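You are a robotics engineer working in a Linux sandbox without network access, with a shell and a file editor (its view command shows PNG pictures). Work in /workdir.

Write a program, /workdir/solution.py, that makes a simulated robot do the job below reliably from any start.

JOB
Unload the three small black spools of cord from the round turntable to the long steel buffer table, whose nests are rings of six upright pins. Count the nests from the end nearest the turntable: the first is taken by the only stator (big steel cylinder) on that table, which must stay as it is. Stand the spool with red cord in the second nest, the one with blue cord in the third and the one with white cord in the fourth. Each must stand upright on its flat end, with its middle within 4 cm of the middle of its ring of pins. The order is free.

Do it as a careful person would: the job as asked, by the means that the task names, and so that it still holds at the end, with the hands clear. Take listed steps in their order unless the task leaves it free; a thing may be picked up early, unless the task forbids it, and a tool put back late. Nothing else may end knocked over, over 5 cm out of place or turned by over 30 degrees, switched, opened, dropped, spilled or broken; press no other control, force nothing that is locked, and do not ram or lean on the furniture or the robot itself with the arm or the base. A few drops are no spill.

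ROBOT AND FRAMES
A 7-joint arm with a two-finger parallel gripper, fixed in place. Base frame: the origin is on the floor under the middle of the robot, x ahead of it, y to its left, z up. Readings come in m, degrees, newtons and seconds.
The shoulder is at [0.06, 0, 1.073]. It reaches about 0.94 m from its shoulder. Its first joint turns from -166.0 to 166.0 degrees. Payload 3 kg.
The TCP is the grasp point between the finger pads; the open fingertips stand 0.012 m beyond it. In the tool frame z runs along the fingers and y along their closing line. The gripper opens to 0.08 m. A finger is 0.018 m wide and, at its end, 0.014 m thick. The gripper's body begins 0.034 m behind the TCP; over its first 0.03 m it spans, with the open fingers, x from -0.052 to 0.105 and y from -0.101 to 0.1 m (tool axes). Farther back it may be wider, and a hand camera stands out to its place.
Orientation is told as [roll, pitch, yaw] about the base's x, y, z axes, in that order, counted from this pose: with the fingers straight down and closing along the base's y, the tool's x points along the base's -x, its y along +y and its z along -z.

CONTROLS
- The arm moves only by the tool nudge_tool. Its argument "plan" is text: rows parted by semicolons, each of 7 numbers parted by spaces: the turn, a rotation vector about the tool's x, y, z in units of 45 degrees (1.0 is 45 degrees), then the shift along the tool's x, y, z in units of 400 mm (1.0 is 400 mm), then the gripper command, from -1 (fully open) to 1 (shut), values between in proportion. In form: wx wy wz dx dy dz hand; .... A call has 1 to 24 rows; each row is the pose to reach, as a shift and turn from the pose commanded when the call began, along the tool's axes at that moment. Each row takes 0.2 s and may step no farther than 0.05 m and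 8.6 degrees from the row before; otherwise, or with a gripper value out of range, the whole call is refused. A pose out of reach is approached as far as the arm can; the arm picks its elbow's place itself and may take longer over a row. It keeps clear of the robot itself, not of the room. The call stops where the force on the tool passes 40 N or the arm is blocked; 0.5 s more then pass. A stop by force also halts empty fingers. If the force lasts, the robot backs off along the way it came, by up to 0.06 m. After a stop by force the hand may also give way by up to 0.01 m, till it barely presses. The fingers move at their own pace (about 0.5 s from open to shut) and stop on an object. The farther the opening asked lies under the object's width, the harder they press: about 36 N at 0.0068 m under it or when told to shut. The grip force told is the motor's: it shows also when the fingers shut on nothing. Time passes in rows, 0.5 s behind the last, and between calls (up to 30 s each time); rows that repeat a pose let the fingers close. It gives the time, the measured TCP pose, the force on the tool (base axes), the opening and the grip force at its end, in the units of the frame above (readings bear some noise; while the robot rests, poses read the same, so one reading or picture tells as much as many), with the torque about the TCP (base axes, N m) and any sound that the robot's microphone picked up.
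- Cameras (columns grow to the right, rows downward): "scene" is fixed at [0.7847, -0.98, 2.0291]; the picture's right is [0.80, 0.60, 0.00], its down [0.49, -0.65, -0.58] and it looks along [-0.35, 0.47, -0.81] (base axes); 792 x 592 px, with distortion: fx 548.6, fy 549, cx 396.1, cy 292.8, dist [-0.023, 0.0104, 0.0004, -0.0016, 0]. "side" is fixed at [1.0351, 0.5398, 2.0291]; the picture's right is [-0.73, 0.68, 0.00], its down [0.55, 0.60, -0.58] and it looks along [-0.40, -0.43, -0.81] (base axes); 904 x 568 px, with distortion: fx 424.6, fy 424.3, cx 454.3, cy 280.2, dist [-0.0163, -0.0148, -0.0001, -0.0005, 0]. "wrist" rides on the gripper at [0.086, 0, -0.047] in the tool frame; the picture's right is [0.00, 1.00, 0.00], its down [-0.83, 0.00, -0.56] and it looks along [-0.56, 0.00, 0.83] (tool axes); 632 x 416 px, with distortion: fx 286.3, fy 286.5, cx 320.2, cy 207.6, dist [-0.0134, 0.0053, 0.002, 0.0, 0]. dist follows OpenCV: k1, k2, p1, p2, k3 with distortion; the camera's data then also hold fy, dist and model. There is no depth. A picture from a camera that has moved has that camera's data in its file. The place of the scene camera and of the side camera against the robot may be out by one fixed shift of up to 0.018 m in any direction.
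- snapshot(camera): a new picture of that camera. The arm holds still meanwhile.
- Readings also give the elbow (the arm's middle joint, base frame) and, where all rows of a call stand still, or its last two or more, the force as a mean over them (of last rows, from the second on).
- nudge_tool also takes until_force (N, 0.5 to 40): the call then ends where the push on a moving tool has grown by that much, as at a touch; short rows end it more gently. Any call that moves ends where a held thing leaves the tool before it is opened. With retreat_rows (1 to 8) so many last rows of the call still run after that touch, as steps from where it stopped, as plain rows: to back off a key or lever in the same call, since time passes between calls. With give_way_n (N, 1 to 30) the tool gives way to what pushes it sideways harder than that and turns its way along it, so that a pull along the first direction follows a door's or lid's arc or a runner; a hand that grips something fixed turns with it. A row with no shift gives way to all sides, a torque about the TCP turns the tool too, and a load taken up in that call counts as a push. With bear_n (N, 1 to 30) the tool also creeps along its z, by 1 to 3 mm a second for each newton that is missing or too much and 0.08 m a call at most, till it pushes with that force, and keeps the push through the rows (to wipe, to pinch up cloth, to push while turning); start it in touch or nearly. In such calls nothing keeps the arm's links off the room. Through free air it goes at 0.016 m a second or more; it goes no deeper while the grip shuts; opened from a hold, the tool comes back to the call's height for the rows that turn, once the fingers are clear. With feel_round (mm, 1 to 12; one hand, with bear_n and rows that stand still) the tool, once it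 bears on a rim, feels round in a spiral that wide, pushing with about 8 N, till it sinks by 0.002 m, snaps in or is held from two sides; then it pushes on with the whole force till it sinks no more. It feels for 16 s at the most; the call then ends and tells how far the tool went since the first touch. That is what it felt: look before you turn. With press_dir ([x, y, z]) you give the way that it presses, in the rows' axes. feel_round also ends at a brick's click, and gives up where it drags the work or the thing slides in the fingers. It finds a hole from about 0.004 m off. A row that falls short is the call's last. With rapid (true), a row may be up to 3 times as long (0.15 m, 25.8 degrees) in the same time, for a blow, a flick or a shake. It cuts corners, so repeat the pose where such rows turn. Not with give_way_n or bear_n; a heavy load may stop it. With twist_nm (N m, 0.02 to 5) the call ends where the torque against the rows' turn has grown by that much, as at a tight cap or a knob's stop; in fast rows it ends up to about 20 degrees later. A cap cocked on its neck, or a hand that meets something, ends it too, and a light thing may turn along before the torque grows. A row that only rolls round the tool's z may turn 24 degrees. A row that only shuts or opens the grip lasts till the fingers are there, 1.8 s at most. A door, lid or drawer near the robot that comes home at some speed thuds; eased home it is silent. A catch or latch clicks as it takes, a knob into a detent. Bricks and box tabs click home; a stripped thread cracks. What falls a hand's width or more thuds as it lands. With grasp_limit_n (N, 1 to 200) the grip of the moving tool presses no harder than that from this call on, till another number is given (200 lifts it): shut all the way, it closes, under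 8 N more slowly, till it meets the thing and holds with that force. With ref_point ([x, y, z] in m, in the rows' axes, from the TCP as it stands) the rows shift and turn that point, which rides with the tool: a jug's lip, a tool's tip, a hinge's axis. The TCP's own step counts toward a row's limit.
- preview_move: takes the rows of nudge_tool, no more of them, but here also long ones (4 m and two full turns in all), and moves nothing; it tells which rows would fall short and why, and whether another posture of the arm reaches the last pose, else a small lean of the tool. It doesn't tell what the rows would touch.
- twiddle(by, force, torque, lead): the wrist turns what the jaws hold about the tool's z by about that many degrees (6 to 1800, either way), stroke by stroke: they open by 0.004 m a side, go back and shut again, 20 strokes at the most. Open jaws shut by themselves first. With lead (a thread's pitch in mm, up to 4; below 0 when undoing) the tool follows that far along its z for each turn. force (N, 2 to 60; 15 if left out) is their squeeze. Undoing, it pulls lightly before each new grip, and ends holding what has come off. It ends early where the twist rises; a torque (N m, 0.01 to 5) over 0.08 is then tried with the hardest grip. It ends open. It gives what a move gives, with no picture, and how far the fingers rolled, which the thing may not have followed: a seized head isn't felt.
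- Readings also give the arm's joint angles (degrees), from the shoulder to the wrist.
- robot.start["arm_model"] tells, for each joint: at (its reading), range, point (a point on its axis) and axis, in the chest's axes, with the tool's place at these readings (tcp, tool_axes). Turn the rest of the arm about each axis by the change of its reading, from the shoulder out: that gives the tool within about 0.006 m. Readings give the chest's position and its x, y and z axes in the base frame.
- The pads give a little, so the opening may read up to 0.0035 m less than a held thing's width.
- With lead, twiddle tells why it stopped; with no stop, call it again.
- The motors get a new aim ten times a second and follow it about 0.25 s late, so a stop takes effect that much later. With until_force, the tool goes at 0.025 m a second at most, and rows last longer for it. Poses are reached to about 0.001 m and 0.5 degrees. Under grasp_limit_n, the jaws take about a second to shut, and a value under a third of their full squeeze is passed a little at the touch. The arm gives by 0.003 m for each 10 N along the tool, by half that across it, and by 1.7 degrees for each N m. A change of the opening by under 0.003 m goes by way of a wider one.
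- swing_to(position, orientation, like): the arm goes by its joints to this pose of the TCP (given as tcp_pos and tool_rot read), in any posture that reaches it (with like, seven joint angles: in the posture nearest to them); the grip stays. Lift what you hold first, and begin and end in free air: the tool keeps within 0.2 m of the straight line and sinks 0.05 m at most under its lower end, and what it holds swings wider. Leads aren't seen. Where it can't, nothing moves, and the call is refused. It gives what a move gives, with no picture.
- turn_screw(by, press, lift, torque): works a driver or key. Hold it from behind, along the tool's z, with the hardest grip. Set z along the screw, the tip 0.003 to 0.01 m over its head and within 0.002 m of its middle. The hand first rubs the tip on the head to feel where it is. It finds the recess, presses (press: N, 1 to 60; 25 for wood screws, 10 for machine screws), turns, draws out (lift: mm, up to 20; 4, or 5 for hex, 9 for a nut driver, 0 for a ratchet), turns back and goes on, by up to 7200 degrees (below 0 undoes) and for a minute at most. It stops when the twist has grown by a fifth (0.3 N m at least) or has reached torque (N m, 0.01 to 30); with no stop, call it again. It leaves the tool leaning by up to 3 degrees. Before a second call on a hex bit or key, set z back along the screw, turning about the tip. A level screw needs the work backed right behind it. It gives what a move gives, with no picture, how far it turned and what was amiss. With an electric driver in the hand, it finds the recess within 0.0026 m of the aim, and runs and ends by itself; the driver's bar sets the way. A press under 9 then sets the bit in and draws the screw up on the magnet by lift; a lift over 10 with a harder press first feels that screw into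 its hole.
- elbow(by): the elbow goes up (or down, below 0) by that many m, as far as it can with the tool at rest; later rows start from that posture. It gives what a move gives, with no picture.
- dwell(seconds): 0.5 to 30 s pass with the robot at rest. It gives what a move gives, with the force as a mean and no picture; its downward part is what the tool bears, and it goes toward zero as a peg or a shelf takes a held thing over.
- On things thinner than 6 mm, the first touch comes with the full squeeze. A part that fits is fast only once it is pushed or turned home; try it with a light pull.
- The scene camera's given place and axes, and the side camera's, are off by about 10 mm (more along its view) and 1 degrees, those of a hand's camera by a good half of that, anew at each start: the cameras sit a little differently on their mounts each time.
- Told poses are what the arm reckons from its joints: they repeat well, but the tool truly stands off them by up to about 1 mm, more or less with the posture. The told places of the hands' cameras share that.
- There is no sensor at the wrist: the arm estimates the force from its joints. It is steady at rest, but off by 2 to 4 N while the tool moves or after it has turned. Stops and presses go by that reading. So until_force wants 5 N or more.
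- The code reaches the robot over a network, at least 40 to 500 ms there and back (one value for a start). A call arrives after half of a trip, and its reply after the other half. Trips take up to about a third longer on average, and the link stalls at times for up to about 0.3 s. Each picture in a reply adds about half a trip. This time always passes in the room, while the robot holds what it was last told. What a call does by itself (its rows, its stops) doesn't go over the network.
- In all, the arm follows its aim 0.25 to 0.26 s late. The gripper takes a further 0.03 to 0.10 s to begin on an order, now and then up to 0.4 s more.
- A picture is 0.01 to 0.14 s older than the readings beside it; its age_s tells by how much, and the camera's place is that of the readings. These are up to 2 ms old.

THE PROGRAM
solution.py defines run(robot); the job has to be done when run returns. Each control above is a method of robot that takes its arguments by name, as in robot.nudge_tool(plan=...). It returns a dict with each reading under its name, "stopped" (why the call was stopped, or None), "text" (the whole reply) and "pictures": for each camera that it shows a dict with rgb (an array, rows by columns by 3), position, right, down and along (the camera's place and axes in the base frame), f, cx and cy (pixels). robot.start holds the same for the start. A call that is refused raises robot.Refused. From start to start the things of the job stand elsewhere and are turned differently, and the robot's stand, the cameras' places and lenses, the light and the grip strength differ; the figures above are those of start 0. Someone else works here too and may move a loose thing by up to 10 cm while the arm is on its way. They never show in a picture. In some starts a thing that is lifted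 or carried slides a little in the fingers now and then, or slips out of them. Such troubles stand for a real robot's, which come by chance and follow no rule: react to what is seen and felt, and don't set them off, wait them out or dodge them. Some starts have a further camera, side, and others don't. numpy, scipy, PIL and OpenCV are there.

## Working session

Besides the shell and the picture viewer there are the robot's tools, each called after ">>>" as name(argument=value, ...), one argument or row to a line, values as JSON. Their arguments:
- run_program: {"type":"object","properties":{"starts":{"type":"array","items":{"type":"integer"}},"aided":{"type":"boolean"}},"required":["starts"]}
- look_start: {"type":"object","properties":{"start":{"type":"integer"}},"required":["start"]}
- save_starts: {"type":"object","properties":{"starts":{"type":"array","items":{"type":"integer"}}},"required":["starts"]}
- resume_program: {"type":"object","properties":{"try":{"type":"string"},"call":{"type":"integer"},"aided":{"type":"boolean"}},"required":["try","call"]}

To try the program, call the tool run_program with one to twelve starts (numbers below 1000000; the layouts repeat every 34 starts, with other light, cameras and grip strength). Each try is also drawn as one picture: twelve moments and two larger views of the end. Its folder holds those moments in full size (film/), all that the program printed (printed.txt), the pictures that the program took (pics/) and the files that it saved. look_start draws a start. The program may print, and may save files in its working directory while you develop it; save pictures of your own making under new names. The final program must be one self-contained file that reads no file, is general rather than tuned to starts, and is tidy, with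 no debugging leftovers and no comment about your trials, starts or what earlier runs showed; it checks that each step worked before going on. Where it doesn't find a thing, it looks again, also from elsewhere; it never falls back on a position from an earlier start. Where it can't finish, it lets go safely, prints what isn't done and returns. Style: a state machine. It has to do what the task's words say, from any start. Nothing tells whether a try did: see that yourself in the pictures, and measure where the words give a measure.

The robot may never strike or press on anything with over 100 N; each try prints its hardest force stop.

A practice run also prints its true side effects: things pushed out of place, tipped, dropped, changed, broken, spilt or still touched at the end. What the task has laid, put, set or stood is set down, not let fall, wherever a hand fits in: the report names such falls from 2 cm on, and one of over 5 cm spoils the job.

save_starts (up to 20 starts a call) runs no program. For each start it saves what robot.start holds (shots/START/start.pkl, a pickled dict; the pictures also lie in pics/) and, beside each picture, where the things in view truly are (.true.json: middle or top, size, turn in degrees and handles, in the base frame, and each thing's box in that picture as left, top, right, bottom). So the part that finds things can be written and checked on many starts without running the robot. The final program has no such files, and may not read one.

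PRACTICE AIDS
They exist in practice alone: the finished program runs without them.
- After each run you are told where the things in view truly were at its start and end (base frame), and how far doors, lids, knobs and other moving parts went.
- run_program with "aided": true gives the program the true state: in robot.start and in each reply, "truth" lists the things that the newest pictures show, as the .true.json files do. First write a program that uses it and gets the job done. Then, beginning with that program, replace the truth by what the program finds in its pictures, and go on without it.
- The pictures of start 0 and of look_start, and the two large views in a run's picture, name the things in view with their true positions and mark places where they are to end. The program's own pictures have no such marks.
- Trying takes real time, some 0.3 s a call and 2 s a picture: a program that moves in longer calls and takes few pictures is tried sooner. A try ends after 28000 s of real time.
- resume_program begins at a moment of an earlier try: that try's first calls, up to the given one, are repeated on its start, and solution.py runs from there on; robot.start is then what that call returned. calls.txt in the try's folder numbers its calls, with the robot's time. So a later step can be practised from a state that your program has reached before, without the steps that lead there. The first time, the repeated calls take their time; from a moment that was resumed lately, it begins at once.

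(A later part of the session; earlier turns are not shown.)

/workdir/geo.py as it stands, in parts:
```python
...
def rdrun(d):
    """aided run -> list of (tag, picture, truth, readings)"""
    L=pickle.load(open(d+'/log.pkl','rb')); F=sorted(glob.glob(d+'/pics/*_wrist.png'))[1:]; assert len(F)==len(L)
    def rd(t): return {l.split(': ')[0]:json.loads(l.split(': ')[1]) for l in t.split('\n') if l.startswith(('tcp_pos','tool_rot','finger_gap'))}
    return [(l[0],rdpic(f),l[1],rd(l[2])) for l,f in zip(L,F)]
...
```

```bash
cd /workdir && cat src/c_motion.py
```

```text
# ---------------------------------------------------------------- poses and planning

class Pose(namedtuple("Pose", "position yaw lean")):
    """A tool pose with a level closing line.

    yaw is the way the hand camera faces; a positive lean swings the fingers that way.
    """

    @classmethod
    def polar(cls, bearing, reach, z, twist=0.0, lean=0.0):
        return cls(at_height(SHOULDER + reach * heading(bearing), z), bearing + twist, lean)

    def as_polar(self):
        out = self.position[:2] - SHOULDER
        bearing = angle_of(out)
        twist = (self.yaw - bearing + 135) % 360 - 135  # the range of the last joint
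        return np.array([bearing, length(out), self.position[2], twist, self.lean])

    @property
    def axes(self):
        (cy, sy), (cl, sl) = heading(self.yaw), heading(self.lean)
        return np.array([[-cy * cl, -sy, cy * sl], [-sy * cl, cy, sy * sl], [-sl, 0.0, -cl]])

    def shifted(self, shift):
        return self._replace(position=self.position + shift)

    def raised(self, height):
        return self.shifted(height * UP)

    def backed(self, distance):
        return self.shifted(-distance * self.axes[:, 2])

    def drawn_in(self):
        """The same hand attitude, near the robot and high up."""
        bearing, reach, _, twist, lean = self.as_polar()
        return Pose.polar(bearing, min(reach, TRAVEL_REACH), TRAVEL_Z, twist, lean)

    def towards(self, other, share):
        """A pose on the way to another: straight when near, else round the shoulder."""
        pose = Pose.polar(*(self.as_polar() * (1 - share) + other.as_polar() * share))
        if length(other.position - self.position) < 0.2:
            pose = pose._replace(position=self.position * (1 - share) + other.position * share)
        return pose


class Planner:
    """Judges tool poses by the arm's reach and by its room among upright cylinders."""

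    # Balls (x, y, z, radius; tool frame) that cover fingers, body, camera and wrist.
    HAND = np.array([(0, y, 0.002, 0.011) for y in (-0.046, 0.046)]
                    + [(0, y, -0.02, 0.014) for y in (-0.054, 0.054)]
                    + [(0, y, z, 0.03) for y in (-0.075, -0.04, 0, 0.04, 0.075) for z in (-0.06, -0.085)]
                    + [(0, y, -0.05, 0.02) for y in (-0.085, 0.085)]
                    + [(0, 0, z, 0.052) for z in (-0.13, -0.18, -0.24)]
                    + [(0, 0.085, -0.12, 0.02), (0, -0.06, -0.125, 0.035), (-0.033, 0, -0.06, 0.025),
                       (0.093, 0, -0.058, 0.028), (0.06, 0, -0.085, 0.018)])
    AMPLE_ROOM, AMPLE_REACH, AMPLE_ANGLE = 0.045, 0.025, 15.0

    def __init__(self, start):
        model = start["arm_model"]
        chest, turn = np.array(start["chest position"]), np.array(start["chest axes"])
        self.rest = np.radians(model["at"])
        self.limits = np.radians(model["range"])
        self.points = chest + np.array(model["point"]) @ turn
        self.directions = np.array(model["axis"]) @ turn
        self.tcp = chest + np.array(model["tcp"]) @ turn
        self.tool = Rotation.from_matrix((np.array(model["tool_axes"]) @ turn).T)
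        self.span = length(self.points[3] - self.points[1]) + length(self.points[5] - self.points[3])

    def forward(self, joints):
        """Joint points, joint axes, TCP and tool rotation for rows of joint angles (radians)."""
        turn, shift = Rotation.identity(len(joints)), np.zeros((len(joints), 3))
        points, axes = [], []
        for point, axis, change in zip(self.points, self.directions, (joints - self.rest).T):
            points.append(turn.apply(point) + shift)
            axes.append(turn.apply(axis))
            turn = turn * Rotation.from_rotvec(np.outer(change, axis))
            shift = points[-1] - turn.apply(point)
        return np.stack(points, 1), np.stack(axes, 1), turn.apply(self.tcp) + shift, turn * self.tool

    def postures(self, poses):
        """Elbow-up joint angles for the poses, and by how much each pose is missed."""
        goal = np.array([pose.position for pose in poses])
        goal_turn = Rotation.from_matrix([pose.axes for pose in poses])
        polar = np.array([pose.as_polar() for pose in poses])
        joints = np.tile(np.radians([0.0, 15, 0, 100, 0, 65, 0]), (len(poses), 1))
        joints[:, 0], joints[:, 6] = np.radians(polar[:, 0]), -np.radians(polar[:, 3])
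        for _ in range(25):
            points, axes, tcp, turn = self.forward(joints)
            error = np.hstack([goal - tcp, 0.3 * (goal_turn * turn.inv()).as_rotvec()])
            rates = np.concatenate([np.cross(axes, tcp[:, None] - points), 0.3 * axes], 2)
            rates[:, 2] = 0
            normal = rates @ rates.transpose(0, 2, 1) + 2e-4 * np.eye(7)
            joints += np.clip(np.linalg.solve(normal, rates @ error[..., None])[..., 0], -0.3, 0.3)
        return joints, length(error)

    def margins(self, poses, obstacles):
        """For each pose: room to the obstacles (x, y, radius, top), spare reach, spare joint angle."""
        joints, missed = self.postures(poses)
        points, axes, _, _ = self.forward(joints)
        elbow, wrist = points[:, 3], points[:, 5]
        arm = [wrist + side * 0.07 * axes[:, 5] for side in (-1, 0, 1)]
        arm += [wrist + share * (elbow - wrist) for share in (0.25, 0.5, 0.75, 1.0)]
        hand = np.array([pose.position + self.HAND[:, :3] @ pose.axes.T for pose in poses])
        balls = np.concatenate([hand, np.stack(arm, 1)], 1)[:, :, None]
        radii = np.r_[self.HAND[:, 3], [0.06] * 3, [0.1] * 4][:, None]
        obstacles = np.array(obstacles)
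        beside = np.maximum(length(balls[..., :2] - obstacles[:, :2]) - obstacles[:, 2], 0)
        above = np.maximum(balls[..., 2] - obstacles[:, 3], 0)
        room = (np.hypot(beside, above) - radii).min((1, 2))
        reach = np.where(missed < 0.001, self.span - length(wrist - points[:, 1]), -missed)
        angle = np.minimum(joints - self.limits[:, 0], self.limits[:, 1] - joints).min(1)
        return room, reach, np.degrees(angle)

    def costs(self, paths, obstacles):
        """How tight each of these equally long lists of poses is; infinite where it can't be done."""
        margins = self.margins([pose for path in paths for pose in path], obstacles)
        room, reach, angle = (margin.reshape(len(paths), -1).min(1) for margin in margins)
        cost = (4 * np.maximum(1 - room / self.AMPLE_ROOM, 0) ** 2
                + 3 * np.maximum(1 - reach / self.AMPLE_REACH, 0) ** 2
                + np.maximum(1 - angle / self.AMPLE_ANGLE, 0) ** 2)
        return np.where((room > 0) & (reach > 0) & (angle > 2), cost, np.inf)


def grip_pose(spool, twist, lean):
    """The pose that grips a standing spool's cord under its top flange, as deep as the gripper's body lets it.

    The pads lie on the spool's axis, or as far short of it as it takes to get them under the flange.
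    """
    cos, sin = heading(abs(lean))
    yaw, short = angle_of(spool.xy - SHOULDER) + twist, PAD_MIDDLE * sin
    depth = np.clip((FINGER_ROOM - (SPOOL_RADIUS - short) * sin) / cos, 0.016, 0.024)
    if lean:
        short = max(short, SPOOL_RADIUS - (FINGER_ROOM - depth * cos) / sin)
    xy = spool.xy - np.sign(lean) * short * heading(yaw)
    return Pose(at_height(xy, spool.floor + SPOOL_HEIGHT - depth), yaw, lean)


def over(grip):
    """The pose from which a gripping pose is approached."""
    return grip.backed(0.11).raised(0.04)


def way_in(grip):
    """Poses along the way from the travel height down to a gripping pose."""
    near = over(grip)
    return ([near.drawn_in().towards(near, share) for share in (0, 0.4, 0.6, 0.8, 1)]
            + [near.towards(grip, 0.5), grip.raised(LIFT), grip])


def best_grip(planner, spool, lean, obstacles):
    """The roomiest gripping pose of this lean, and its cost, which is infinite if it can't be used."""
    straight, twists = (180, np.arange(100, 211, 10)) if lean < -5 else (0, np.arange(-90, 91, 15))
    grips = [grip_pose(spool, twist, lean) for twist in twists]
    costs = planner.costs([way_in(grip) for grip in grips], obstacles) + 0.4 * ((twists - straight) / 90) ** 2
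    return grips[costs.argmin()], costs.min()


def plan_transfer(planner, source, target, obstacles):
    """Gripping poses of equal lean for a spool at two places, or None if there are none."""
    best, best_cost = None, np.inf
    for lean in USUAL_LEANS + STEEP_LEANS:
        grips, cost = [], (lean / 45) ** 2 + 0.2 * (lean < 0) + 1.5 * (lean in STEEP_LEANS)
        for spool in (source, target):
            if cost < best_cost:
                grip, grip_cost = best_grip(planner, spool, lean, obstacles)
                grips, cost = grips + [grip], cost + grip_cost
        if cost < best_cost:
            best, best_cost = grips, cost
    return best


def viewpoint(xy, floor, aside):
    """A pose at the travel height from which the camera sees the cord of a spool that stands at xy."""
    reach = reach_to(xy) - 0.7 * (TRAVEL_Z - floor)
    pose = Pose.polar(angle_of(xy - SHOULDER) + aside, np.clip(reach, 0.34, TRAVEL_REACH), TRAVEL_Z)
    return pose._replace(yaw=angle_of(xy - pose.position[:2]))


# ---------------------------------------------------------------- moving

class Trouble(Exception):
    """A step didn't work out."""


class Arm:
    """Moves the tool to poses, keeps the latest readings and remembers the way back to free air."""

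    def __init__(self, robot, planner):
        self.robot, self.planner = robot, planner
        self.readings = robot.start
        self.opening = WIDE_OPEN
        self.way_out = []

    @property
    def pose(self):
        _, pitch, yaw = self.readings["tool_rot"]
        return Pose(np.array(self.readings["tcp_pos"]), yaw, -pitch)

    @property
    def gap(self):
        return self.readings["finger_gap"]

    @property
    def holding(self):
        return self.opening == 0 and self.gap > CORD_RADIUS

    def follow(self, poses, **options):
        """One call with a row for each pose. Returns why it was stopped, or None."""
        axes, rows = tool_axes(self.readings), []
        for pose in poses:
            turn = Rotation.from_matrix(axes.T @ pose.axes).as_rotvec(degrees=True) / 45
            shift = (pose.position - self.pose.position) @ axes / 0.4
            rows.append([*turn, *shift])
        return self.nudge(rows, **options)

    def nudge(self, rows, **options):
        hand = 1 - 2 * self.opening / WIDE_OPEN
        plan = "; ".join(" ".join(f"{value:.5f}" for value in (*row, hand)) for row in rows)
        self.readings = self.robot.nudge_tool(plan=plan, **options)
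        return self.readings["stopped"]

    def confirm(self, goal):
        if self.readings["stopped"] or length(self.pose.position - goal.position) > 0.008:
            raise Trouble(self.readings["stopped"] or "the arm fell short of a pose")

    def move(self, goal, step=0.04, **options):
        """Go to a pose with a soft start and end."""
        start = self.pose
        probes = [start.towards(goal, share) for share in np.linspace(0, 1, 11)]
        count = 10 * max(max(length(b.position - a.position) / step, np.hypot(b.yaw - a.yaw, b.lean - a.lean) / 7)
                         for a, b in zip(probes, probes[1:]))
        shares = np.cumsum([0.4] + [1.0] * int(count + 0.2) + [0.4])
        poses = [start.towards(goal, share) for share in shares / shares[-1]]
        while poses:
            batch, poses = poses[:MOST_ROWS], poses[MOST_ROWS:]
            self.follow(batch, **options)
            self.confirm(batch[-1])

    def mark_way_out(self, step):
        self.way_out.append((self.pose, step))

    def enter(self, goal, step=0.04):
        """Go to a pose among the equipment, from where withdraw leads back."""
        self.mark_way_out(step)
        self.move(goal, step)

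    def withdraw(self, keep=0):
        """Go back the way that was entered, but for its first legs, if so many are to be kept."""
        while len(self.way_out) > keep:
            self.move(*self.way_out[-1])
            self.way_out.pop()

    def swing(self, goal):
        """Withdraw, and go round the shoulder through free air, elbow up."""
        self.withdraw()
        start = self.pose
        legs = 1 + int(abs(goal.as_polar()[0] - start.as_polar()[0]) / 85)
        for leg in range(1, legs + 1):
            pose = start.towards(goal, leg / legs)
            like = np.degrees(self.planner.postures([pose])[0][0])
            try:
                self.readings = self.robot.swing_to(
                    position=pose.position.tolist(), like=like.tolist(),
                    orientation=[0.0, float(-pose.lean), float((pose.yaw + 180) % 360 - 180)])
            except self.robot.Refused:
                self.move(pose)
            self.confirm(pose)

    def set_opening(self, opening):
        self.opening = min(opening, WIDE_OPEN)
        self.nudge([[0] * 6] * 4)

    def feel_towards(self, goal, force=TOUCH_FORCE):
        """Go slowly towards a pose. Returns whether something was touched on the way."""
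        start = self.pose
        shares = np.linspace(0, 1, MOST_ROWS + 1)[1:]
        return bool(self.follow([start.towards(goal, share) for share in shares], until_force=force))
```

```bash
cd /workdir && cat src/d_job.py src/y_debug.py
```

```text
# ---------------------------------------------------------------- the job

# Rounds of poses (bearing, reach, height, twist, lean) from which the cell is surveyed.
SURVEY_ROUNDS = (
    ((-95, 0.42, 1.42, 25, -10), (-65, 0.36, 1.42, 0, 0), (-40, 0.46, 1.42, -25, -15), (-25, 0.36, 1.46, 15, 0),
     (20, 0.36, 1.46, -35, 0), (40, 0.42, 1.42, 25, 0), (80, 0.42, 1.42, -25, 0)),
    ((115, 0.42, 1.46, -20, 0), (60, 0.36, 1.5, 0, 5), (10, 0.46, 1.46, 30, 0), (-15, 0.46, 1.46, -20, -10),
     (-55, 0.5, 1.42, 0, -20), (-85, 0.36, 1.46, 20, 0), (-125, 0.42, 1.42, 30, 0)))


class Job:
    """The state machine: each state is a method that does one step, checks it and returns the next state."""

    MOST_VISITS, MOST_TROUBLES = 20, 6

    def __init__(self, robot):
        self.robot = robot
        self.planner = Planner(robot.start)
        self.arm = Arm(robot, self.planner)
        self.mount = NOMINAL_MOUNT
        self.turntable = self.table = None
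        self.spools = {}  # by colour, as last seen
        self.source = self.target = None  # the spool at hand: where it stood, and where it is to stand
        self.pick = self.place = None  # its gripping poses there

    def run(self):
        state, visits = self.survey, Counter()
        while state:
            visits[state] += 1
            try:
                state = state()
            except (Trouble, self.robot.Refused) as trouble:
                print(f"{state.__name__}: {trouble}")
                state = self.report if state == self.give_up else self.recover
            if visits[state] >= (self.MOST_TROUBLES if state == self.recover else self.MOST_VISITS):
                state = self.give_up

    # ---- states

    def survey(self):
        """Find the camera's mount, the turntable and the buffer table."""
        self.arm.move(self.arm.pose.raised(TRAVEL_Z - self.arm.pose.position[2]))
        views = []
        for poses in SURVEY_ROUNDS:
            views += [self.look_from(Pose.polar(*pose)) for pose in poses]
            self.mount = calibrate(views)
            for view in views:
                view.mount = self.mount
            self.turntable = find_turntable(views)
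            self.table = self.turntable and find_table(views, self.turntable)
            if self.table:
                return self.search
        print("The turntable and the buffer table were not both found.")
        return self.give_up

    def search(self):
        """Find all spools anew: first where they were last seen, then elsewhere and from other sides."""
        turntable = (self.turntable.middle, TURNTABLE_RADIUS, TURNTABLE_Z)
        nests = [(self.nest(colour), NEST_PITCH * 0.6, TABLE_Z) for colour in NEST_OF]
        unloaded = sum(spool.floor == TABLE_Z for spool in self.spools.values()) == len(NEST_OF)
        areas = nests + [turntable] if unloaded else [turntable] + nests
        self.spools = {}
        for aside, (middle, radius, floor) in product((0, -25, 25), areas):
            view = self.look_from(viewpoint(middle, floor, aside))
            for spool in find_spools(view, middle, radius, floor):
                if spool.quality >= self.spools.get(spool.colour, spool).quality:
                    self.spools[spool.colour] = spool
            if sum(spool.quality > GOOD_QUALITY for spool in self.spools.values()) == len(NEST_OF):
                break
        return self.choose if self.undone() else self.report

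    def choose(self):
        """Take the next spool that has a clear way to its nest, or else to a nearer place to grip it anew."""
        if not self.undone():
            return self.search
        for source in [self.spools[colour] for colour in self.undone() if colour in self.spools]:
            self.source = source
            nearer = [spare for spare in self.spare_places() if reach_to(spare.xy) < reach_to(source.xy) - 0.05]
            for target in [source._replace(xy=self.nest(source.colour), floor=TABLE_Z)] + nearer:
                grips = plan_transfer(self.planner, source, target, self.obstacles())
                if grips:
                    self.target, (self.pick, self.place) = target, grips
                    return self.approach
        print("No further spool is in sight and in reach.")
        return self.give_up

    def approach(self):
        """Bring the open fingers down round the spool, aiming anew on the way."""
        self.arm.swing(over(self.pick).drawn_in())
        self.arm.enter(over(self.pick))
        if not self.aim(0.02):
            return self.search
        if np.isinf(self.planner.costs([way_in(self.pick)], self.obstacles())[0]):
            return self.choose
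        self.arm.mark_way_out(0.03)
        for share in (0.45, 0.68):
            self.arm.move(over(self.pick).towards(self.pick, share), 0.03)
            if not self.aim(0.005):
                return self.search
        self.arm.move(self.pick, 0.005, until_force=2 * TOUCH_FORCE)
        return self.grasp

    def grasp(self):
        """Shut the fingers on the cord, so that the top flange can't slip through them, and lift."""
        self.arm.set_opening(0)
        if self.arm.gap > CORD_RADIUS + SPOOL_RADIUS:
            self.arm.set_opening(WIDE_OPEN)
            self.arm.feel_towards(self.pick.backed(0.003).raised(-0.005))
            self.arm.set_opening(0)
        self.confirm_hold()
        self.arm.move(self.pick.raised(LIFT), 0.015)
        return self.carry

    def carry(self):
        self.arm.withdraw()
        self.confirm_hold()
        self.arm.swing(over(self.place).drawn_in())
        self.confirm_hold()
        self.arm.enter(over(self.place))
        self.arm.enter(self.place.raised(LIFT), 0.02)
        return self.check_hold

    def check_hold(self):
        """See whether the spool still hangs upright."""
        self.confirm_hold()
        tilt = held_tilt(self.look(), at_height(self.target.xy, self.target.floor) - self.place.position, self.place.lean)
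        if abs(tilt) < MOST_TILT:
            return self.set_down
        print(f"The {self.source.colour} spool has tilted in the fingers by {abs(tilt):.0f} degrees.")
        return self.redirect([self.target] + self.spare_places(), self.place.lean + tilt)

    def set_down(self):
        """Lower the spool till it touches; a second touch confirms the first."""
        touches = [self.arm.feel_towards(self.place.raised(-0.012)) for _ in range(2)]
        self.confirm_hold()
        if not all(touches) or self.arm.pose.position[2] > self.place.position[2] + LIFT - 0.005:
            raise Trouble("the spool didn't come to stand at the height of its place")
        return self.release

    def release(self):
        """Loosen the grip and take the pads down from under the flange, which can stick to them; then open."""
        for play in (0.006, 0.009, 0.012):
            self.arm.set_opening(max(self.arm.gap + 0.003, 2 * CORD_RADIUS + play - 0.001))
            goal = self.place.shifted(-play * at_height(self.place.axes[:, 2], 0.0))
            self.arm.feel_towards(goal.raised(-0.001), FREEING_FORCE)
            if self.arm.pose.position[2] < goal.position[2] + 0.002:
                break
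        self.arm.set_opening(WIDE_OPEN)
        return self.leave

    def leave(self):
        """Draw the hand off, with the spool midway between the fingers, and see where the spool stands."""
        seen = fit_spool(self.look(), self.target.xy, self.target.floor)
        across = self.place.axes[:, 1]
        offset = (seen.xy - self.arm.pose.position[:2]) @ across[:2]
        if seen.quality > LEAST_QUALITY and abs(offset) > 0.003:
            self.arm.move(self.arm.pose.shifted(offset * across), 0.005)
        self.arm.move(self.arm.pose.backed(0.045).raised(0.005), 0.01)
        self.arm.withdraw(keep=1)
        seen = self.look_for(self.target, 0.05)
        if not seen:
            return self.search
        self.spools[seen.colour] = seen
        return self.choose

    def recover(self):
        """After a trouble: put a held spool back, else back out and look again."""
        if self.arm.holding:
            return self.redirect([self.source] + self.spare_places(), self.place.lean)
        self.arm.set_opening(WIDE_OPEN)
        self.arm.withdraw()
        return self.search if self.table else self.survey

    def give_up(self):
        """Stand a held spool on whatever is under it, and take the hand away."""
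        if self.arm.holding:
            self.arm.mark_way_out(0.02)
            if not self.arm.feel_towards(self.arm.pose.raised(TURNTABLE_Z - self.arm.pose.position[2])):
                print("A spool is still in the hand: there is nothing under it to stand it on.")
                return self.report
        self.arm.set_opening(WIDE_OPEN)
        self.arm.withdraw()
        return self.report

    def report(self):
        for colour in self.undone():
            print(f"Not done: the {colour} spool was not seen standing in nest {NEST_OF[colour]}.")
        if not self.undone():
            print("Done: all three spools stand in their nests.")

    # ---- what the states share

    def nest(self, colour):
        return nest_middle(self.table.first_nest, self.table.direction, NEST_OF[colour])

    def undone(self):
        return [colour for colour in NEST_OF
                if colour not in self.spools or length(self.spools[colour].xy - self.nest(colour)) > NEST_TOLERANCE]

    def other_spools(self):
        return [spool for colour, spool in self.spools.items() if colour != self.source.colour]

    def spare_places(self):
        """Free places on the near side of the turntable, where the spool at hand can be gripped anew."""
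        middle = self.turntable.middle
        spots = middle + (TURNTABLE_RADIUS - 0.085) * heading(angle_of(SHOULDER - middle) + np.arange(-40, 41, 8))
        return [self.source._replace(xy=xy, floor=TURNTABLE_Z) for xy in spots
                if length(self.turntable.stators - xy).min() > 0.25
                and all(length(spool.xy - xy) > 0.12 for spool in self.other_spools())]

    def redirect(self, places, lean):
        """Send the held spool, which is upright at this lean, to the best of these places; the first is preferred."""
        grips, costs = zip(*(best_grip(self.planner, place, lean, self.obstacles()) for place in places))
        best = 0 if np.isfinite(costs[0]) else np.argmin(costs)
        self.target, self.place = places[best], grips[best]
        return self.carry if np.isfinite(costs[best]) else self.give_up

    def obstacles(self):
        """Upright cylinders (x, y, radius, top) round everything but the spool at hand."""
        table, turntable = self.table, self.turntable
        cylinders = [(*table.stator, 0.12, TABLE_Z + STATOR_HEIGHT), (*turntable.middle, COLUMN_RADIUS, 1.6),
                     (*turntable.middle, TURNTABLE_RADIUS, TURNTABLE_Z)]
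        cylinders += [(*xy, radius, TURNTABLE_Z + height) for xy in turntable.stators for radius, height in STATION]
        cylinders += [(*xy, 0.016, TABLE_Z + PIN_HEIGHT) for xy in pins_of(table.first_nest, table.direction, range(1, 6))]
        return cylinders + [(*spool.xy, SPOOL_RADIUS, spool.floor + SPOOL_HEIGHT) for spool in self.other_spools()]

    def look(self):
        return View(self.robot.snapshot(camera="wrist")["pictures"]["wrist"], self.arm.readings, self.mount)

    def look_from(self, pose):
        self.arm.swing(pose)
        return self.look()

    def look_for(self, spool, within):
        """The spool as a new picture shows it, if it stands within this distance of its supposed place."""
        seen = spool_fits(self.look(), spool.xy, within, spool.floor)[0]
        if seen.quality > 0.8 * LEAST_QUALITY and length(seen.xy - spool.xy) < within:
            return seen._replace(colour=spool.colour)
        return None

    def aim(self, within):
        """Correct the gripping pose by a new picture. Returns whether the spool is still there."""
        seen = self.look_for(self.source, within)
        if seen:
            self.source = self.spools[seen.colour] = seen
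            self.pick = grip_pose(seen, *self.pick.as_polar()[3:])
        else:
            print(f"The {self.source.colour} spool is not where it was seen; looking again.")
        return bool(seen)

    def confirm_hold(self):
        if not self.arm.holding:
            raise Trouble(f"the {self.source.colour} spool is not in the hand")


def run(robot):
    Job(robot).run()


# ---- DEBUG (development only)
import functools, time, pickle
INJECT=False
_S=[None,None];_L=[];_I=set()
def dbg(*a):
    with open('log.txt','a') as f: print(*a,file=f)
np.set_printoptions(precision=4,suppress=True,linewidth=250)
def _wrap(name):
    f=getattr(Job,name)
    @functools.wraps(f)
    def g(self,*a,**k):
        dbg('==',name, *([self.source.colour,self.pick.as_polar(),self.place.as_polar(),np.array(self.planner.margins([self.pick,self.place],self.obstacles())).ravel()] if name=='approach' else []))
        if name=='search' and not self.spools: dbg(self.turntable,self.table,self.mount)
        if name=='report': dbg('FINAL',{c:(s.xy.round(4).tolist(),self.nest(c).round(4).tolist()) for c,s in self.spools.items()})
        _S[0]=name; pickle.dump(tuple(self.mount),open('mount.pkl','wb'))
        if name=='check_hold' and INJECT and self.source.colour not in _I and abs(self.place.lean)>5:
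            _I.add(self.source.colour); self.arm.move(self.place.raised(LIFT+.01)); self.arm.set_opening(.0605); self.arm.set_opening(0); self.arm.move(self.place.raised(LIFT))
        return f(self,*a,**k)
    setattr(Job,name,g)
for _n in 'survey search choose approach grasp carry check_hold set_down release leave recover give_up report'.split(): _wrap(_n)
_fs=find_spools
def held_tilt(*a,_f=held_tilt):
    r=_f(*a); dbg('   tilt',r); return r
FORCE={}
def plan_transfer(pl,s,t,o,_f=plan_transfer,_d=(USUAL_LEANS,STEEP_LEANS)):
    global USUAL_LEANS,STEEP_LEANS
    USUAL_LEANS,STEEP_LEANS=((FORCE[s.colour],),()) if s.colour in FORCE else _d
    r=_f(pl,s,t,o)
    if r: FORCE.pop(s.colour,0)
    return r
def spool_fits(*a,_f=spool_fits):
    r=_f(*a)
    if a[2]<.1: dbg('   found',[(None,r[0].xy.round(4).tolist(),round(float(r[0].quality),2))])
    return r
def find_spools(*a):
    r=_fs(*a); dbg('   found',[(s.colour,s.xy.round(4).tolist(),round(float(s.quality),2)) for s in r]); return r
class _R:
    def __init__(s,r): s.r=r; s.start=r.start; s.Refused=r.Refused; s.n=0
    def __getattr__(s,name):
        def call(**k):
            s.n+=1
            try: r=getattr(s.r,name)(**k)
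            except s.Refused as e: dbg('  ',s.n,name,'REFUSED',e); raise
            if 'tcp_pos' in r: dbg('  ',s.n,name[:5],r['time_s'],r['tcp_pos'],r['tool_rot'],'F',r['ft_force'],'gap',r['finger_gap'],r['grasp_force'],r['joint angles'],(r['stopped'] or '')[:70],[l for l in r['text'].split('\n') if 'sound' in l or 'heard' in l] or '')
            else: dbg('  ',s.n,name,'#',len(_L)); _L.append((_S[0],r.get('truth'),_S[1])); pickle.dump(_L,open('log.pkl','wb'))
            if 'tcp_pos' in r: _S[1]=r['text']
            if 'truth' in r and 'tcp_pos' in r: dbg('        T',[(x['centre'],x['tilt']) for x in r['truth'] if 'spool' in x['name'] and length(np.array(x['centre'])-r['tcp_pos'])<.15])
            return r
        return call
def run(robot):
    Job(_R(robot)).run()
```

```bash
cd /workdir && ls runs/012_start69 runs/012_start69/pics | head -80; cat runs/012_start69/printed.txt; cut -c1-200 runs/012_start69/log.txt | head -90
```

```text
runs/012_start69:
calls.txt
film
film.png
log.pkl
log.txt
mount.pkl
pics
printed.txt
solution.py

runs/012_start69/pics:
000_scene.json
000_scene.png
000_side.json
000_side.png
000_wrist.json
000_wrist.png
004_wrist.json
004_wrist.png
006_wrist.json
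006_wrist.png
008_wrist.json
008_wrist.png
011_wrist.json
011_wrist.png
013_wrist.json
013_wrist.png
015_wrist.json
015_wrist.png
018_wrist.json
018_wrist.png
021_wrist.json
021_wrist.png
025_wrist.json
025_wrist.png
027_wrist.json
027_wrist.png
029_wrist.json
029_wrist.png
033_wrist.json
033_wrist.png
037_wrist.json
037_wrist.png
040_wrist.json
040_wrist.png
042_wrist.json
042_wrist.png
051_wrist.json
051_wrist.png
055_wrist.json
055_wrist.png
057_wrist.json
057_wrist.png
060_wrist.json
060_wrist.png
064_wrist.json
064_wrist.png
068_wrist.json
068_wrist.png
070_wrist.json
070_wrist.png
072_wrist.json
072_wrist.png
085_wrist.json
085_wrist.png
093_wrist.json
093_wrist.png
096_wrist.json
096_wrist.png
103_wrist.json
103_wrist.png
105_wrist.json
105_wrist.png
107_wrist.json
107_wrist.png
119_wrist.json
119_wrist.png
127_wrist.json
127_wrist.png
grasp: the red spool is not in the hand
Done: all three spools stand in their nests.
== survey
   1 nudge 2.1 [0.4518, -0.2716, 1.4218] [0.0, -0.2, 0.0] F [0.4, -1.8, -0.4] gap 0.0799 0.1 [-4.2, -1.5, -29.6, 66.2, -0.7, 115.0, -34.2]  
   2 swing 5.4 [0.024, -0.4182, 1.4199] [-0.1, 9.9, -69.7] F [-0.3, 3.0, -3.2] gap 0.0799 0.2 [-90.2, -4.7, -2.0, 68.7, -4.9, 125.0, -25.0]  
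   3 snapshot # 0
   4 swing 7.4 [0.2123, -0.326, 1.42] [0.0, -0.3, -65.0] F [0.2, 1.5, -1.5] gap 0.0799 0.1 [-62.8, -22.9, -1.3, 89.1, -0.6, 113.5, 0.7]  
   5 snapshot # 1
   6 swing 9.7 [0.4125, -0.2952, 1.4205] [0.2, 14.9, -64.9] F [-0.7, 2.4, -2.1] gap 0.0799 0.2 [-42.2, 10.8, -1.8, 47.3, 8.3, 135.5, 26.1]  
   7 snapshot # 2
   8 swing 11.9 [0.386, -0.1517, 1.4599] [-0.2, 0.1, -10.0] F [0.7, -0.2, 0.0] gap 0.0799 0.0 [-25.8, -17.4, 0.7, 76.5, -0.1, 120.9, -15.2]  
   9 snapshot # 3
   10 swing 14.3 [0.3978, 0.123, 1.46] [-0.1, -0.1, -15.1] F [-0.9, 0.3, 0.5] gap 0.0799 0.0 [20.7, -17.4, -0.4, 76.6, -0.3, 120.8, 35.2]  
   11 snapshot # 4
   12 swing 16.9 [0.3819, 0.2701, 1.42] [0.1, -0.2, 65.3] F [0.3, -2.2, 1.4] gap 0.0799 0.1 [34.8, -12.7, 4.0, 79.4, 1.1, 113.1, -26.1]  
   13 snapshot # 5
   14 swing 19.1 [0.1324, 0.4137, 1.4201] [0.0, 0.0, 55.2] F [1.1, -3.0, 1.6] gap 0.0799 0.0 [78.3, -12.5, 1.3, 79.2, 0.3, 113.3, 24.5]  
   15 snapshot # 6
== search
Turntable(middle=array([0.569, 0.784]), stators=array([[0.7739, 0.9962],
       [0.2828, 0.8554],
       [0.6503, 0.5004]]), quality=np.float64(1.1471510403362504)) Table(first_nest=array([ 0.668 , -0.1461]), direction=np.float64(45.306630559433884), stator=array([ 0.664, -0.152]), quality=np.floa
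       [-0.8265, -0.0005, -0.5629],
       [-0.5629,  0.001 ,  0.8265]]))
   16 swing 30.9 [0.3106, 0.3858, 1.4219] [-0.1, 0.0, 56.9] F [-0.4, -2.1, 2.8] gap 0.0799 0.1 [58.2, -4.6, -1.0, 70.1, -0.2, 114.5, 0.1]  
   17 snapshot # 7
   found [('white', [0.4755, 0.6632], 1.0), ('red', [0.3783, 0.4832], 0.95)]
   18 swing 34.1 [0.4569, 0.0494, 1.4222] [0.3, 0.0, 7.2] F [-0.2, 1.5, 0.1] gap 0.0799 0.0 [7.5, -15.8, -0.4, 82.1, 0.2, 113.7, 0.0]  
   19 swing 36.3 [0.3093, -0.2306, 1.4223] [0.0, 0.1, -42.7] F [-0.1, 1.4, -0.9] gap 0.0799 0.0 [-40.7, -25.6, -1.3, 90.9, -0.5, 114.8, 0.6]  
   20 snapshot # 8
   found []
   21 swing 38.7 [0.1597, -0.3252, 1.4214] [0.1, 0.0, -72.9] F [-1.0, 2.7, -1.2] gap 0.0799 0.0 [-69.9, -25.7, -1.9, 91.0, -0.8, 114.7, 0.9]  
   22 snapshot # 9
   found []
   23 swing 40.9 [0.039, -0.4598, 1.422] [0.1, 0.0, -92.4] F [-0.4, 3.2, -2.1] gap 0.0799 0.0 [-89.6, -4.6, -2.8, 70.0, -0.1, 114.5, 0.0]  
   24 snapshot # 10
   found []
   25 swing 44.4 [0.4573, -0.2318, 1.422] [0.0, 0.2, -7.2] F [-0.7, -0.5, 1.1] gap 0.0799 0.0 [-39.6, -4.5, 8.6, 69.8, 0.6, 114.8, -23.6]  
   26 swing 47.5 [0.4497, 0.2436, 1.422] [0.0, -0.1, 77.8] F [0.4, -1.9, 2.3] gap 0.0799 0.1 [27.3, -4.8, 4.2, 70.3, 0.4, 114.4, -46.0]  
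   27 snapshot # 11
   found [('blue', [0.2221, 0.4973], 1.0), ('white', [0.4756, 0.6633], 0.98), ('red', [0.378, 0.4829], 0.95)]
== choose
== approach red [56.6338  0.5783  0.854   0.      0.    ] [-42.6845   0.5353   1.054   15.       0.    ] [ 0.041   0.0286  0.229   0.2341 52.6698 51.5333]
   28 swing 51.4 [0.3131, 0.3846, 1.4217] [-0.1, 0.1, 56.9] F [1.7, -1.3, 1.2] gap 0.0799 0.0 [49.8, -4.5, 6.2, 69.9, 0.5, 114.6, -0.6]  
   29 nudge 54.6 [0.3783, 0.4836, 1.0042] [0.2, 0.0, 56.4] F [1.2, -1.7, 2.8] gap 0.0799 0.1 [52.8, 9.3, 3.9, 116.9, -0.5, 53.8, 0.6]  
   30 snapshot # 12
   found [(None, [0.3795, 0.4842], 0.96)]
   31 nudge 56.4 [0.3792, 0.4839, 0.9369] [-0.3, -0.1, 56.4] F [0.0, -1.6, 2.9] gap 0.0799 0.0 [52.7, 15.0, 4.1, 120.0, -1.9, 44.8, 1.6]  
   32 snapshot # 13
   found [(None, [0.3798, 0.4842], 0.99)]
   33 nudge 58.0 [0.3804, 0.4843, 0.9021] [0.2, 0.0, 56.9] F [1.0, -2.5, 2.7] gap 0.0799 0.1 [54.8, 18.7, 1.7, 120.5, -0.4, 40.9, -0.1]  
   34 snapshot # 14
   found [(None, [0.382, 0.4822], 0.54)]
   35 nudge 61.2 [0.3817, 0.4827, 0.8537] [0.2, 0.1, 56.3] F [-2.2, -0.1, -0.4] gap 0.0799 0.1 [54.6, 24.1, 1.7, 120.9, -0.8, 35.1, 0.5]  
== grasp
   36 nudge 63.0 [0.3817, 0.4827, 0.8538] [0.2, 0.1, 56.3] F [-1.9, -0.3, -0.5] gap 0.0 33.4 [54.6, 24.1, 1.7, 120.9, -0.8, 35.1, 0.5]  
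== recover
   37 nudge 64.9 [0.3817, 0.4827, 0.8538] [0.2, 0.1, 56.3] F [-2.0, -0.2, -0.6] gap 0.0797 0.1 [54.6, 24.1, 1.7, 120.9, -0.8, 35.1, 0.5]  
   38 nudge 67.0 [0.3776, 0.4832, 1.0045] [-0.2, -0.2, 56.3] F [-0.5, -0.3, -0.7] gap 0.0797 0.0 [53.9, 9.1, 2.9, 117.2, -0.9, 53.6, 1.0]  
   39 nudge 70.2 [0.3126, 0.3851, 1.422] [0.1, 0.0, 56.9] F [-0.2, 1.0, -2.4] gap 0.0797 0.1 [50.5, -4.5, 5.6, 69.9, 0.6, 114.6, -0.5]  
== search
   40 swing 71.1 [0.3109, 0.386, 1.4216] [0.1, 0.1, 56.9] F [1.1, 0.3, -1.3] gap 0.0797 0.0 [50.6, -4.5, 5.8, 70.0, 0.6, 114.7, -0.3]  
   41 snapshot # 15
   found [('white', [0.4762, 0.6643], 1.0)]
   42 swing 74.3 [0.4571, 0.0494, 1.4219] [0.0, 0.2, 7.2] F [-1.4, 3.1, -1.8] gap 0.0797 0.0 [7.0, -15.6, 0.1, 81.9, 0.0, 113.9, -0.2]  
   43 swing 76.6 [0.3093, -0.2302, 1.4222] [0.1, -0.3, -42.9] F [-1.2, 3.1, -3.8] gap 0.0797 0.1 [-40.9, -25.9, -1.1, 91.2, -0.4, 114.5, 0.8]  
   44 snapshot # 16
   found []
   45 swing 79.1 [0.1605, -0.3251, 1.4224] [0.1, -0.1, -72.7] F [-1.2, 5.5, -5.3] gap 0.0797 0.0 [-70.2, -25.7, -1.6, 91.0, -0.7, 114.6, 0.8]  
   46 snapshot # 17
   found []
   47 swing 82.2 [0.0396, -0.4599, 1.4221] [0.2, 0.1, -92.6] F [-2.5, 4.1, -6.0] gap 0.0797 0.0 [-90.7, -4.5, -1.7, 69.9, 0.1, 114.7, 0.2]  
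   48 snapshot # 18
   found []
   49 swing 85.5 [0.4584, -0.2313, 1.4224] [-0.2, 0.3, -7.5] F [-0.5, 2.4, -2.1] gap 0.0797 0.1 [-42.3, -4.3, 11.3, 69.5, 0.6, 115.0, -23.4]  
   50 swing 89.3 [0.4507, 0.2436, 1.4225] [0.0, -0.1, 77.7] F [-0.7, -0.1, -1.6] gap 0.0797 0.1 [21.3, -4.6, 9.6, 69.9, 0.9, 114.5, -46.4]  
   51 snapshot # 19
   found [('blue', [0.2226, 0.497], 1.0), ('white', [0.4757, 0.6632], 0.99), ('red', [0.3358, 0.4284], 0.96)]
== choose
== approach red [57.2258  0.5096  0.854  45.      0.    ] [-42.6845   0.5353   1.054   15.       0.    ] [ 0.0386  0.0286  0.2976  0.2341 38.3436 51.5333]
   52 swing 92.8 [0.3091, 0.387, 1.4216] [0.1, 0.2, 102.2] F [0.2, -0.9, -0.2] gap 0.0797 0.1 [54.7, -4.4, 2.3, 69.9, 0.1, 114.7, -45.2]  
   53 nudge 95.8 [0.3361, 0.4291, 1.0046] [0.1, -0.1, 102.1] F [-0.9, -0.5, 0.3] gap 0.0797 0.2 [51.8, -1.7, 5.4, 131.0, 0.4, 50.7, -45.2]  
   54 snapshot # 20
   found [(None, [0.3359, 0.4301], 0.99)]
   55 nudge 97.8 [0.3364, 0.4307, 0.9363] [-0.2, -0.2, 102.3] F [-0.5, -1.5, 0.8] gap 0.0797 0.1 [51.5, 5.0, 5.8, 134.3, -0.8, 40.3, -44.4]  
   56 snapshot # 21
   found [(None, [0.3362, 0.4301], 1.0)]
   57 nudge 99.3 [0.3364, 0.43, 0.9024] [-0.1, 0.2, 102.4] F [1.3, -1.2, 0.7] gap 0.0797 0.2 [51.3, 9.1, 5.9, 135.0, -1.9, 36.0, -43.7]  
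   58 snapshot # 22
   found [(None, [0.3362, 0.4304], 0.95)]
   59 nudge 102.5 [0.3358, 0.4304, 0.8541] [-0.1, 0.2, 102.3] F [-0.7, 0.4, -0.4] gap 0.0797 0.0 [55.8, 15.5, 1.5, 135.2, -1.2, 29.4, -44.0]  
== grasp
```

```bash
cd /workdir && cat ana.py geo.py ed.py; python ana.py 'runs/012*'
```

```text
import sys,glob,re,ast,numpy as np,geo
for d in sorted(glob.glob(sys.argv[1]),key=lambda d:(d.split('_')[0],int(d.split('start')[1].split('_')[0]))):
    L=open(d+'/log.txt').read().split('\n'); out=[]; st=None; ref=None; last=None; q=[]
    for n,l in enumerate(L):
        if l.startswith('=='):
            st=l.split()[1]
            if st=='approach': w=l.replace('[',' ').replace(']',' ').split(); out.append('%s L%d r%d/%d'%(w[2][0],float(w[7]),float(w[13])*1e3,float(w[14])*1e3)); ref=None
            if st in('recover','give_up'): out.append(st.upper())
        elif 'REFUSED' in l: out.append('ref')
        elif l.startswith('   tilt') and abs(float(l.split()[1]))>3: out.append('tilt%.0f'%float(l.split()[1]))
        elif l.startswith('   found') and st in('approach','leave'):
            f=ast.literal_eval(l[9:]); 
            if not f or f[0][2]<.7: out.append('%s:q%s'%(st[0],f and f[0][2]))
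        elif ' gap ' in l:
            b=[ast.literal_eval(x) for x in re.findall(r'\[[-0-9., ]+\]',l)]; gap=float(l.split(' gap ')[1].split()[0]); last=b
            if st=='grasp' and not .056<gap<.0595: out.append('gap%.1f'%(gap*1e3))
        elif l.startswith('        T [(') and st in('grasp','carry'):
            c,t=min(ast.literal_eval(l[10:]),key=lambda x:np.linalg.norm(np.array(x[0])-last[0])); dz=c[2]-last[0][2]
            if ref is None: ref=(dz,t)
            if abs(dz-ref[0])>.003 or abs(t-ref[1])>3: out.append('SLIDE%d,t%d@z%.2f'%((ref[0]-dz)*1e3,t,last[0][2])); ref=(dz,t)
    print(d[5:],' '.join(out))
import numpy as np, cv2, pickle, json
np.set_printoptions(precision=4,suppress=True,linewidth=200)
def K(p): return np.array([[p['f'],0,p['cx']],[0,p.get('fy',p['f']),p['cy']],[0,0,1.]])
def Rc(p): return np.array([p['right'],p['down'],p['along']],float)
def proj(p,X):
    c=(np.asarray(X,float)-p['position'])@Rc(p).T
    x,y=c[...,0]/c[...,2],c[...,1]/c[...,2]; k1,k2,p1,p2,k3=p['dist']; r2=x*x+y*y
    d=1+k1*r2+k2*r2*r2
    xd=x*d+2*p1*x*y+p2*(r2+2*x*x); yd=y*d+p1*(r2+2*y*y)+2*p2*x*y
    return np.stack([p['f']*xd+p['cx'],p['fy']*yd+p['cy']],-1)
def ray(p,uv):
    n=cv2.undistortPoints(np.asarray(uv,float).reshape(-1,1,2),K(p),np.array(p['dist'],float)).reshape(-1,2)
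    d=np.c_[n,np.ones(len(n))]@Rc(p); return d/np.linalg.norm(d,axis=1,keepdims=True)
def tri(obs):
    A=np.zeros((3,3));b=np.zeros(3)
    for p,uv in obs:
        d=ray(p,uv)[0];M=np.eye(3)-np.outer(d,d);A+=M;b+=M@np.array(p['position'])
    return np.linalg.solve(A,b)
def load(i):
    s=pickle.load(open(f'shots/{i}/start.pkl','rb'))
    t=json.load(open(f'shots/{i}/pics/000_scene.true.json'))['things']
    o=np.array([x for x in t if 'second' in x['name']][0]['top']);o[2]=0
    return s,t,o
c=np.sqrt(.5); RR=np.array([[c,-c,0],[c,c,0],[0,0,1]])
def toroom(X,o): return (np.asarray(X)-o)@RR
def tobase(U,o): return np.asarray(U)@RR.T+o
def ortho(p,o,z,u0,u1,v0,v1,res=0.002):
    u,v=np.meshgrid(np.arange(u0,u1,res),np.arange(v1,v0,-res))
    uv=proj(p,tobase(np.stack([u,v,np.full_like(u,z)],-1),o)).astype(np.float32)
    return cv2.remap(np.ascontiguousarray(p['rgb'][...,::-1]),uv[...,0],uv[...,1],cv2.INTER_CUBIC)
from scipy.spatial.transform import Rotation as Rot
R0=np.diag([-1.,1,-1])
def pose(r): return np.array(r['tcp_pos']),Rot.from_euler('xyz',r['tool_rot'],degrees=True).as_matrix()@R0
def corr(p,m):
    q=dict(p); R=Rc(p); q['position']=p['position']+m[:3]@R; R=Rot.from_rotvec(m[3:]).as_matrix().T@R
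    q['right'],q['down'],q['along']=R; return q
def grid(im,u0,v1,res):
    for a in np.arange(-1.5,2,.1):
        x=int(round((a-u0)/res)); y=int(round((v1-a)/res))
        cv2.putText(im,'%.1f'%a,(x+2,12),0,.4,(0,255,255),1); cv2.putText(im,'%.1f'%a,(2,y-2),0,.4,(0,255,255),1)
        for b in np.arange(-1,2,.1): cv2.drawMarker(im,(x,int(round((v1-b)/res))),(0,255,0),0,5)
    return im
import glob,os
def rdpic(f):
    p=json.load(open(f[:-4]+'.json')); p={k:(np.array(v,float) if isinstance(v,list) else v) for k,v in p.items()}; p['rgb']=cv2.imread(f)[...,::-1].copy(); p['file']=f; return p
def rdrun(d):
    """aided run -> list of (tag, picture, truth, readings)"""
    L=pickle.load(open(d+'/log.pkl','rb')); F=sorted(glob.glob(d+'/pics/*_wrist.png'))[1:]; assert len(F)==len(L)
    def rd(t): return {l.split(': ')[0]:json.loads(l.split(': ')[1]) for l in t.split('\n') if l.startswith(('tcp_pos','tool_rot','finger_gap'))}
    return [(l[0],rdpic(f),l[1],rd(l[2])) for l,f in zip(L,F)]
def layout(d): return load(int(d.split('start')[1].split('_')[0])%34)
def sub(f,*pairs):
    s=open('/workdir/src/'+f).read()
    for a,b in zip(pairs[::2],pairs[1::2]):
        if isinstance(a,tuple): i=s.index(a[0]); j=s.index(a[1],i+1); s=s[:i]+b+s[j:]
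        else: assert s.count(a)==1,(s.count(a),a); s=s.replace(a,b)
    open('/workdir/src/'+f,'w').write(s)
012_start68 r L10 r25/10 tilt-6 b L-20 r43/28 w L-45 r24/17 a:q0.37 w L-40 r7/19 ref
012_start69 r L0 r41/28 a:q0.54 gap0.0 RECOVER r L0 r38/28 b L0 r41/28 w L-20 r27/30
012_start70 r L10 r11/17 b L0 r41/27 w L-30 r22/26 ref ref
012_start71 r L0 r41/26 a:q0.26 r L0 r22/26 b L0 r41/27 w L-35 r24/24 ref
012_start72 r L0 r26/29 b L0 r41/28 w L-45 r1/22 ref
012_start73 r L10 r13/15 tilt-10 b L-10 r36/31 w L-20 r38/28
012_start74 r L0 r36/27 b L-10 r29/31 w L-30 r23/25 tilt5
012_start75 r L0 r22/27 a:q0.43 r L0 r28/27 b L0 r41/28 w L-10 r38/38
012_start76 r L-20 r27/25 b L-20 r32/29 tilt15 tilt3 w L-45 r26/23 ref
012_start77 r L0 r41/27 b L0 r41/27 w L-20 r42/30 tilt14
012_start78 r L0 r41/28 b L-20 r33/29 w L-30 r34/26
012_start79 r L0 r33/28 a:q0.4 r L0 r25/28 b L0 r41/28 w L-20 r27/30
```

```bash
cd /workdir && python -c "
import geo,cv2,numpy as np
R=geo.rdrun('runs/012_start69')
ims=[R[i][1]['rgb'][...,::-1] for i in (7,13,14,15)]
cv2.imwrite('v/a.png',np.vstack([np.hstack(ims[:2]),np.hstack(ims[2:])]))
"
```

```text
(no output)
```

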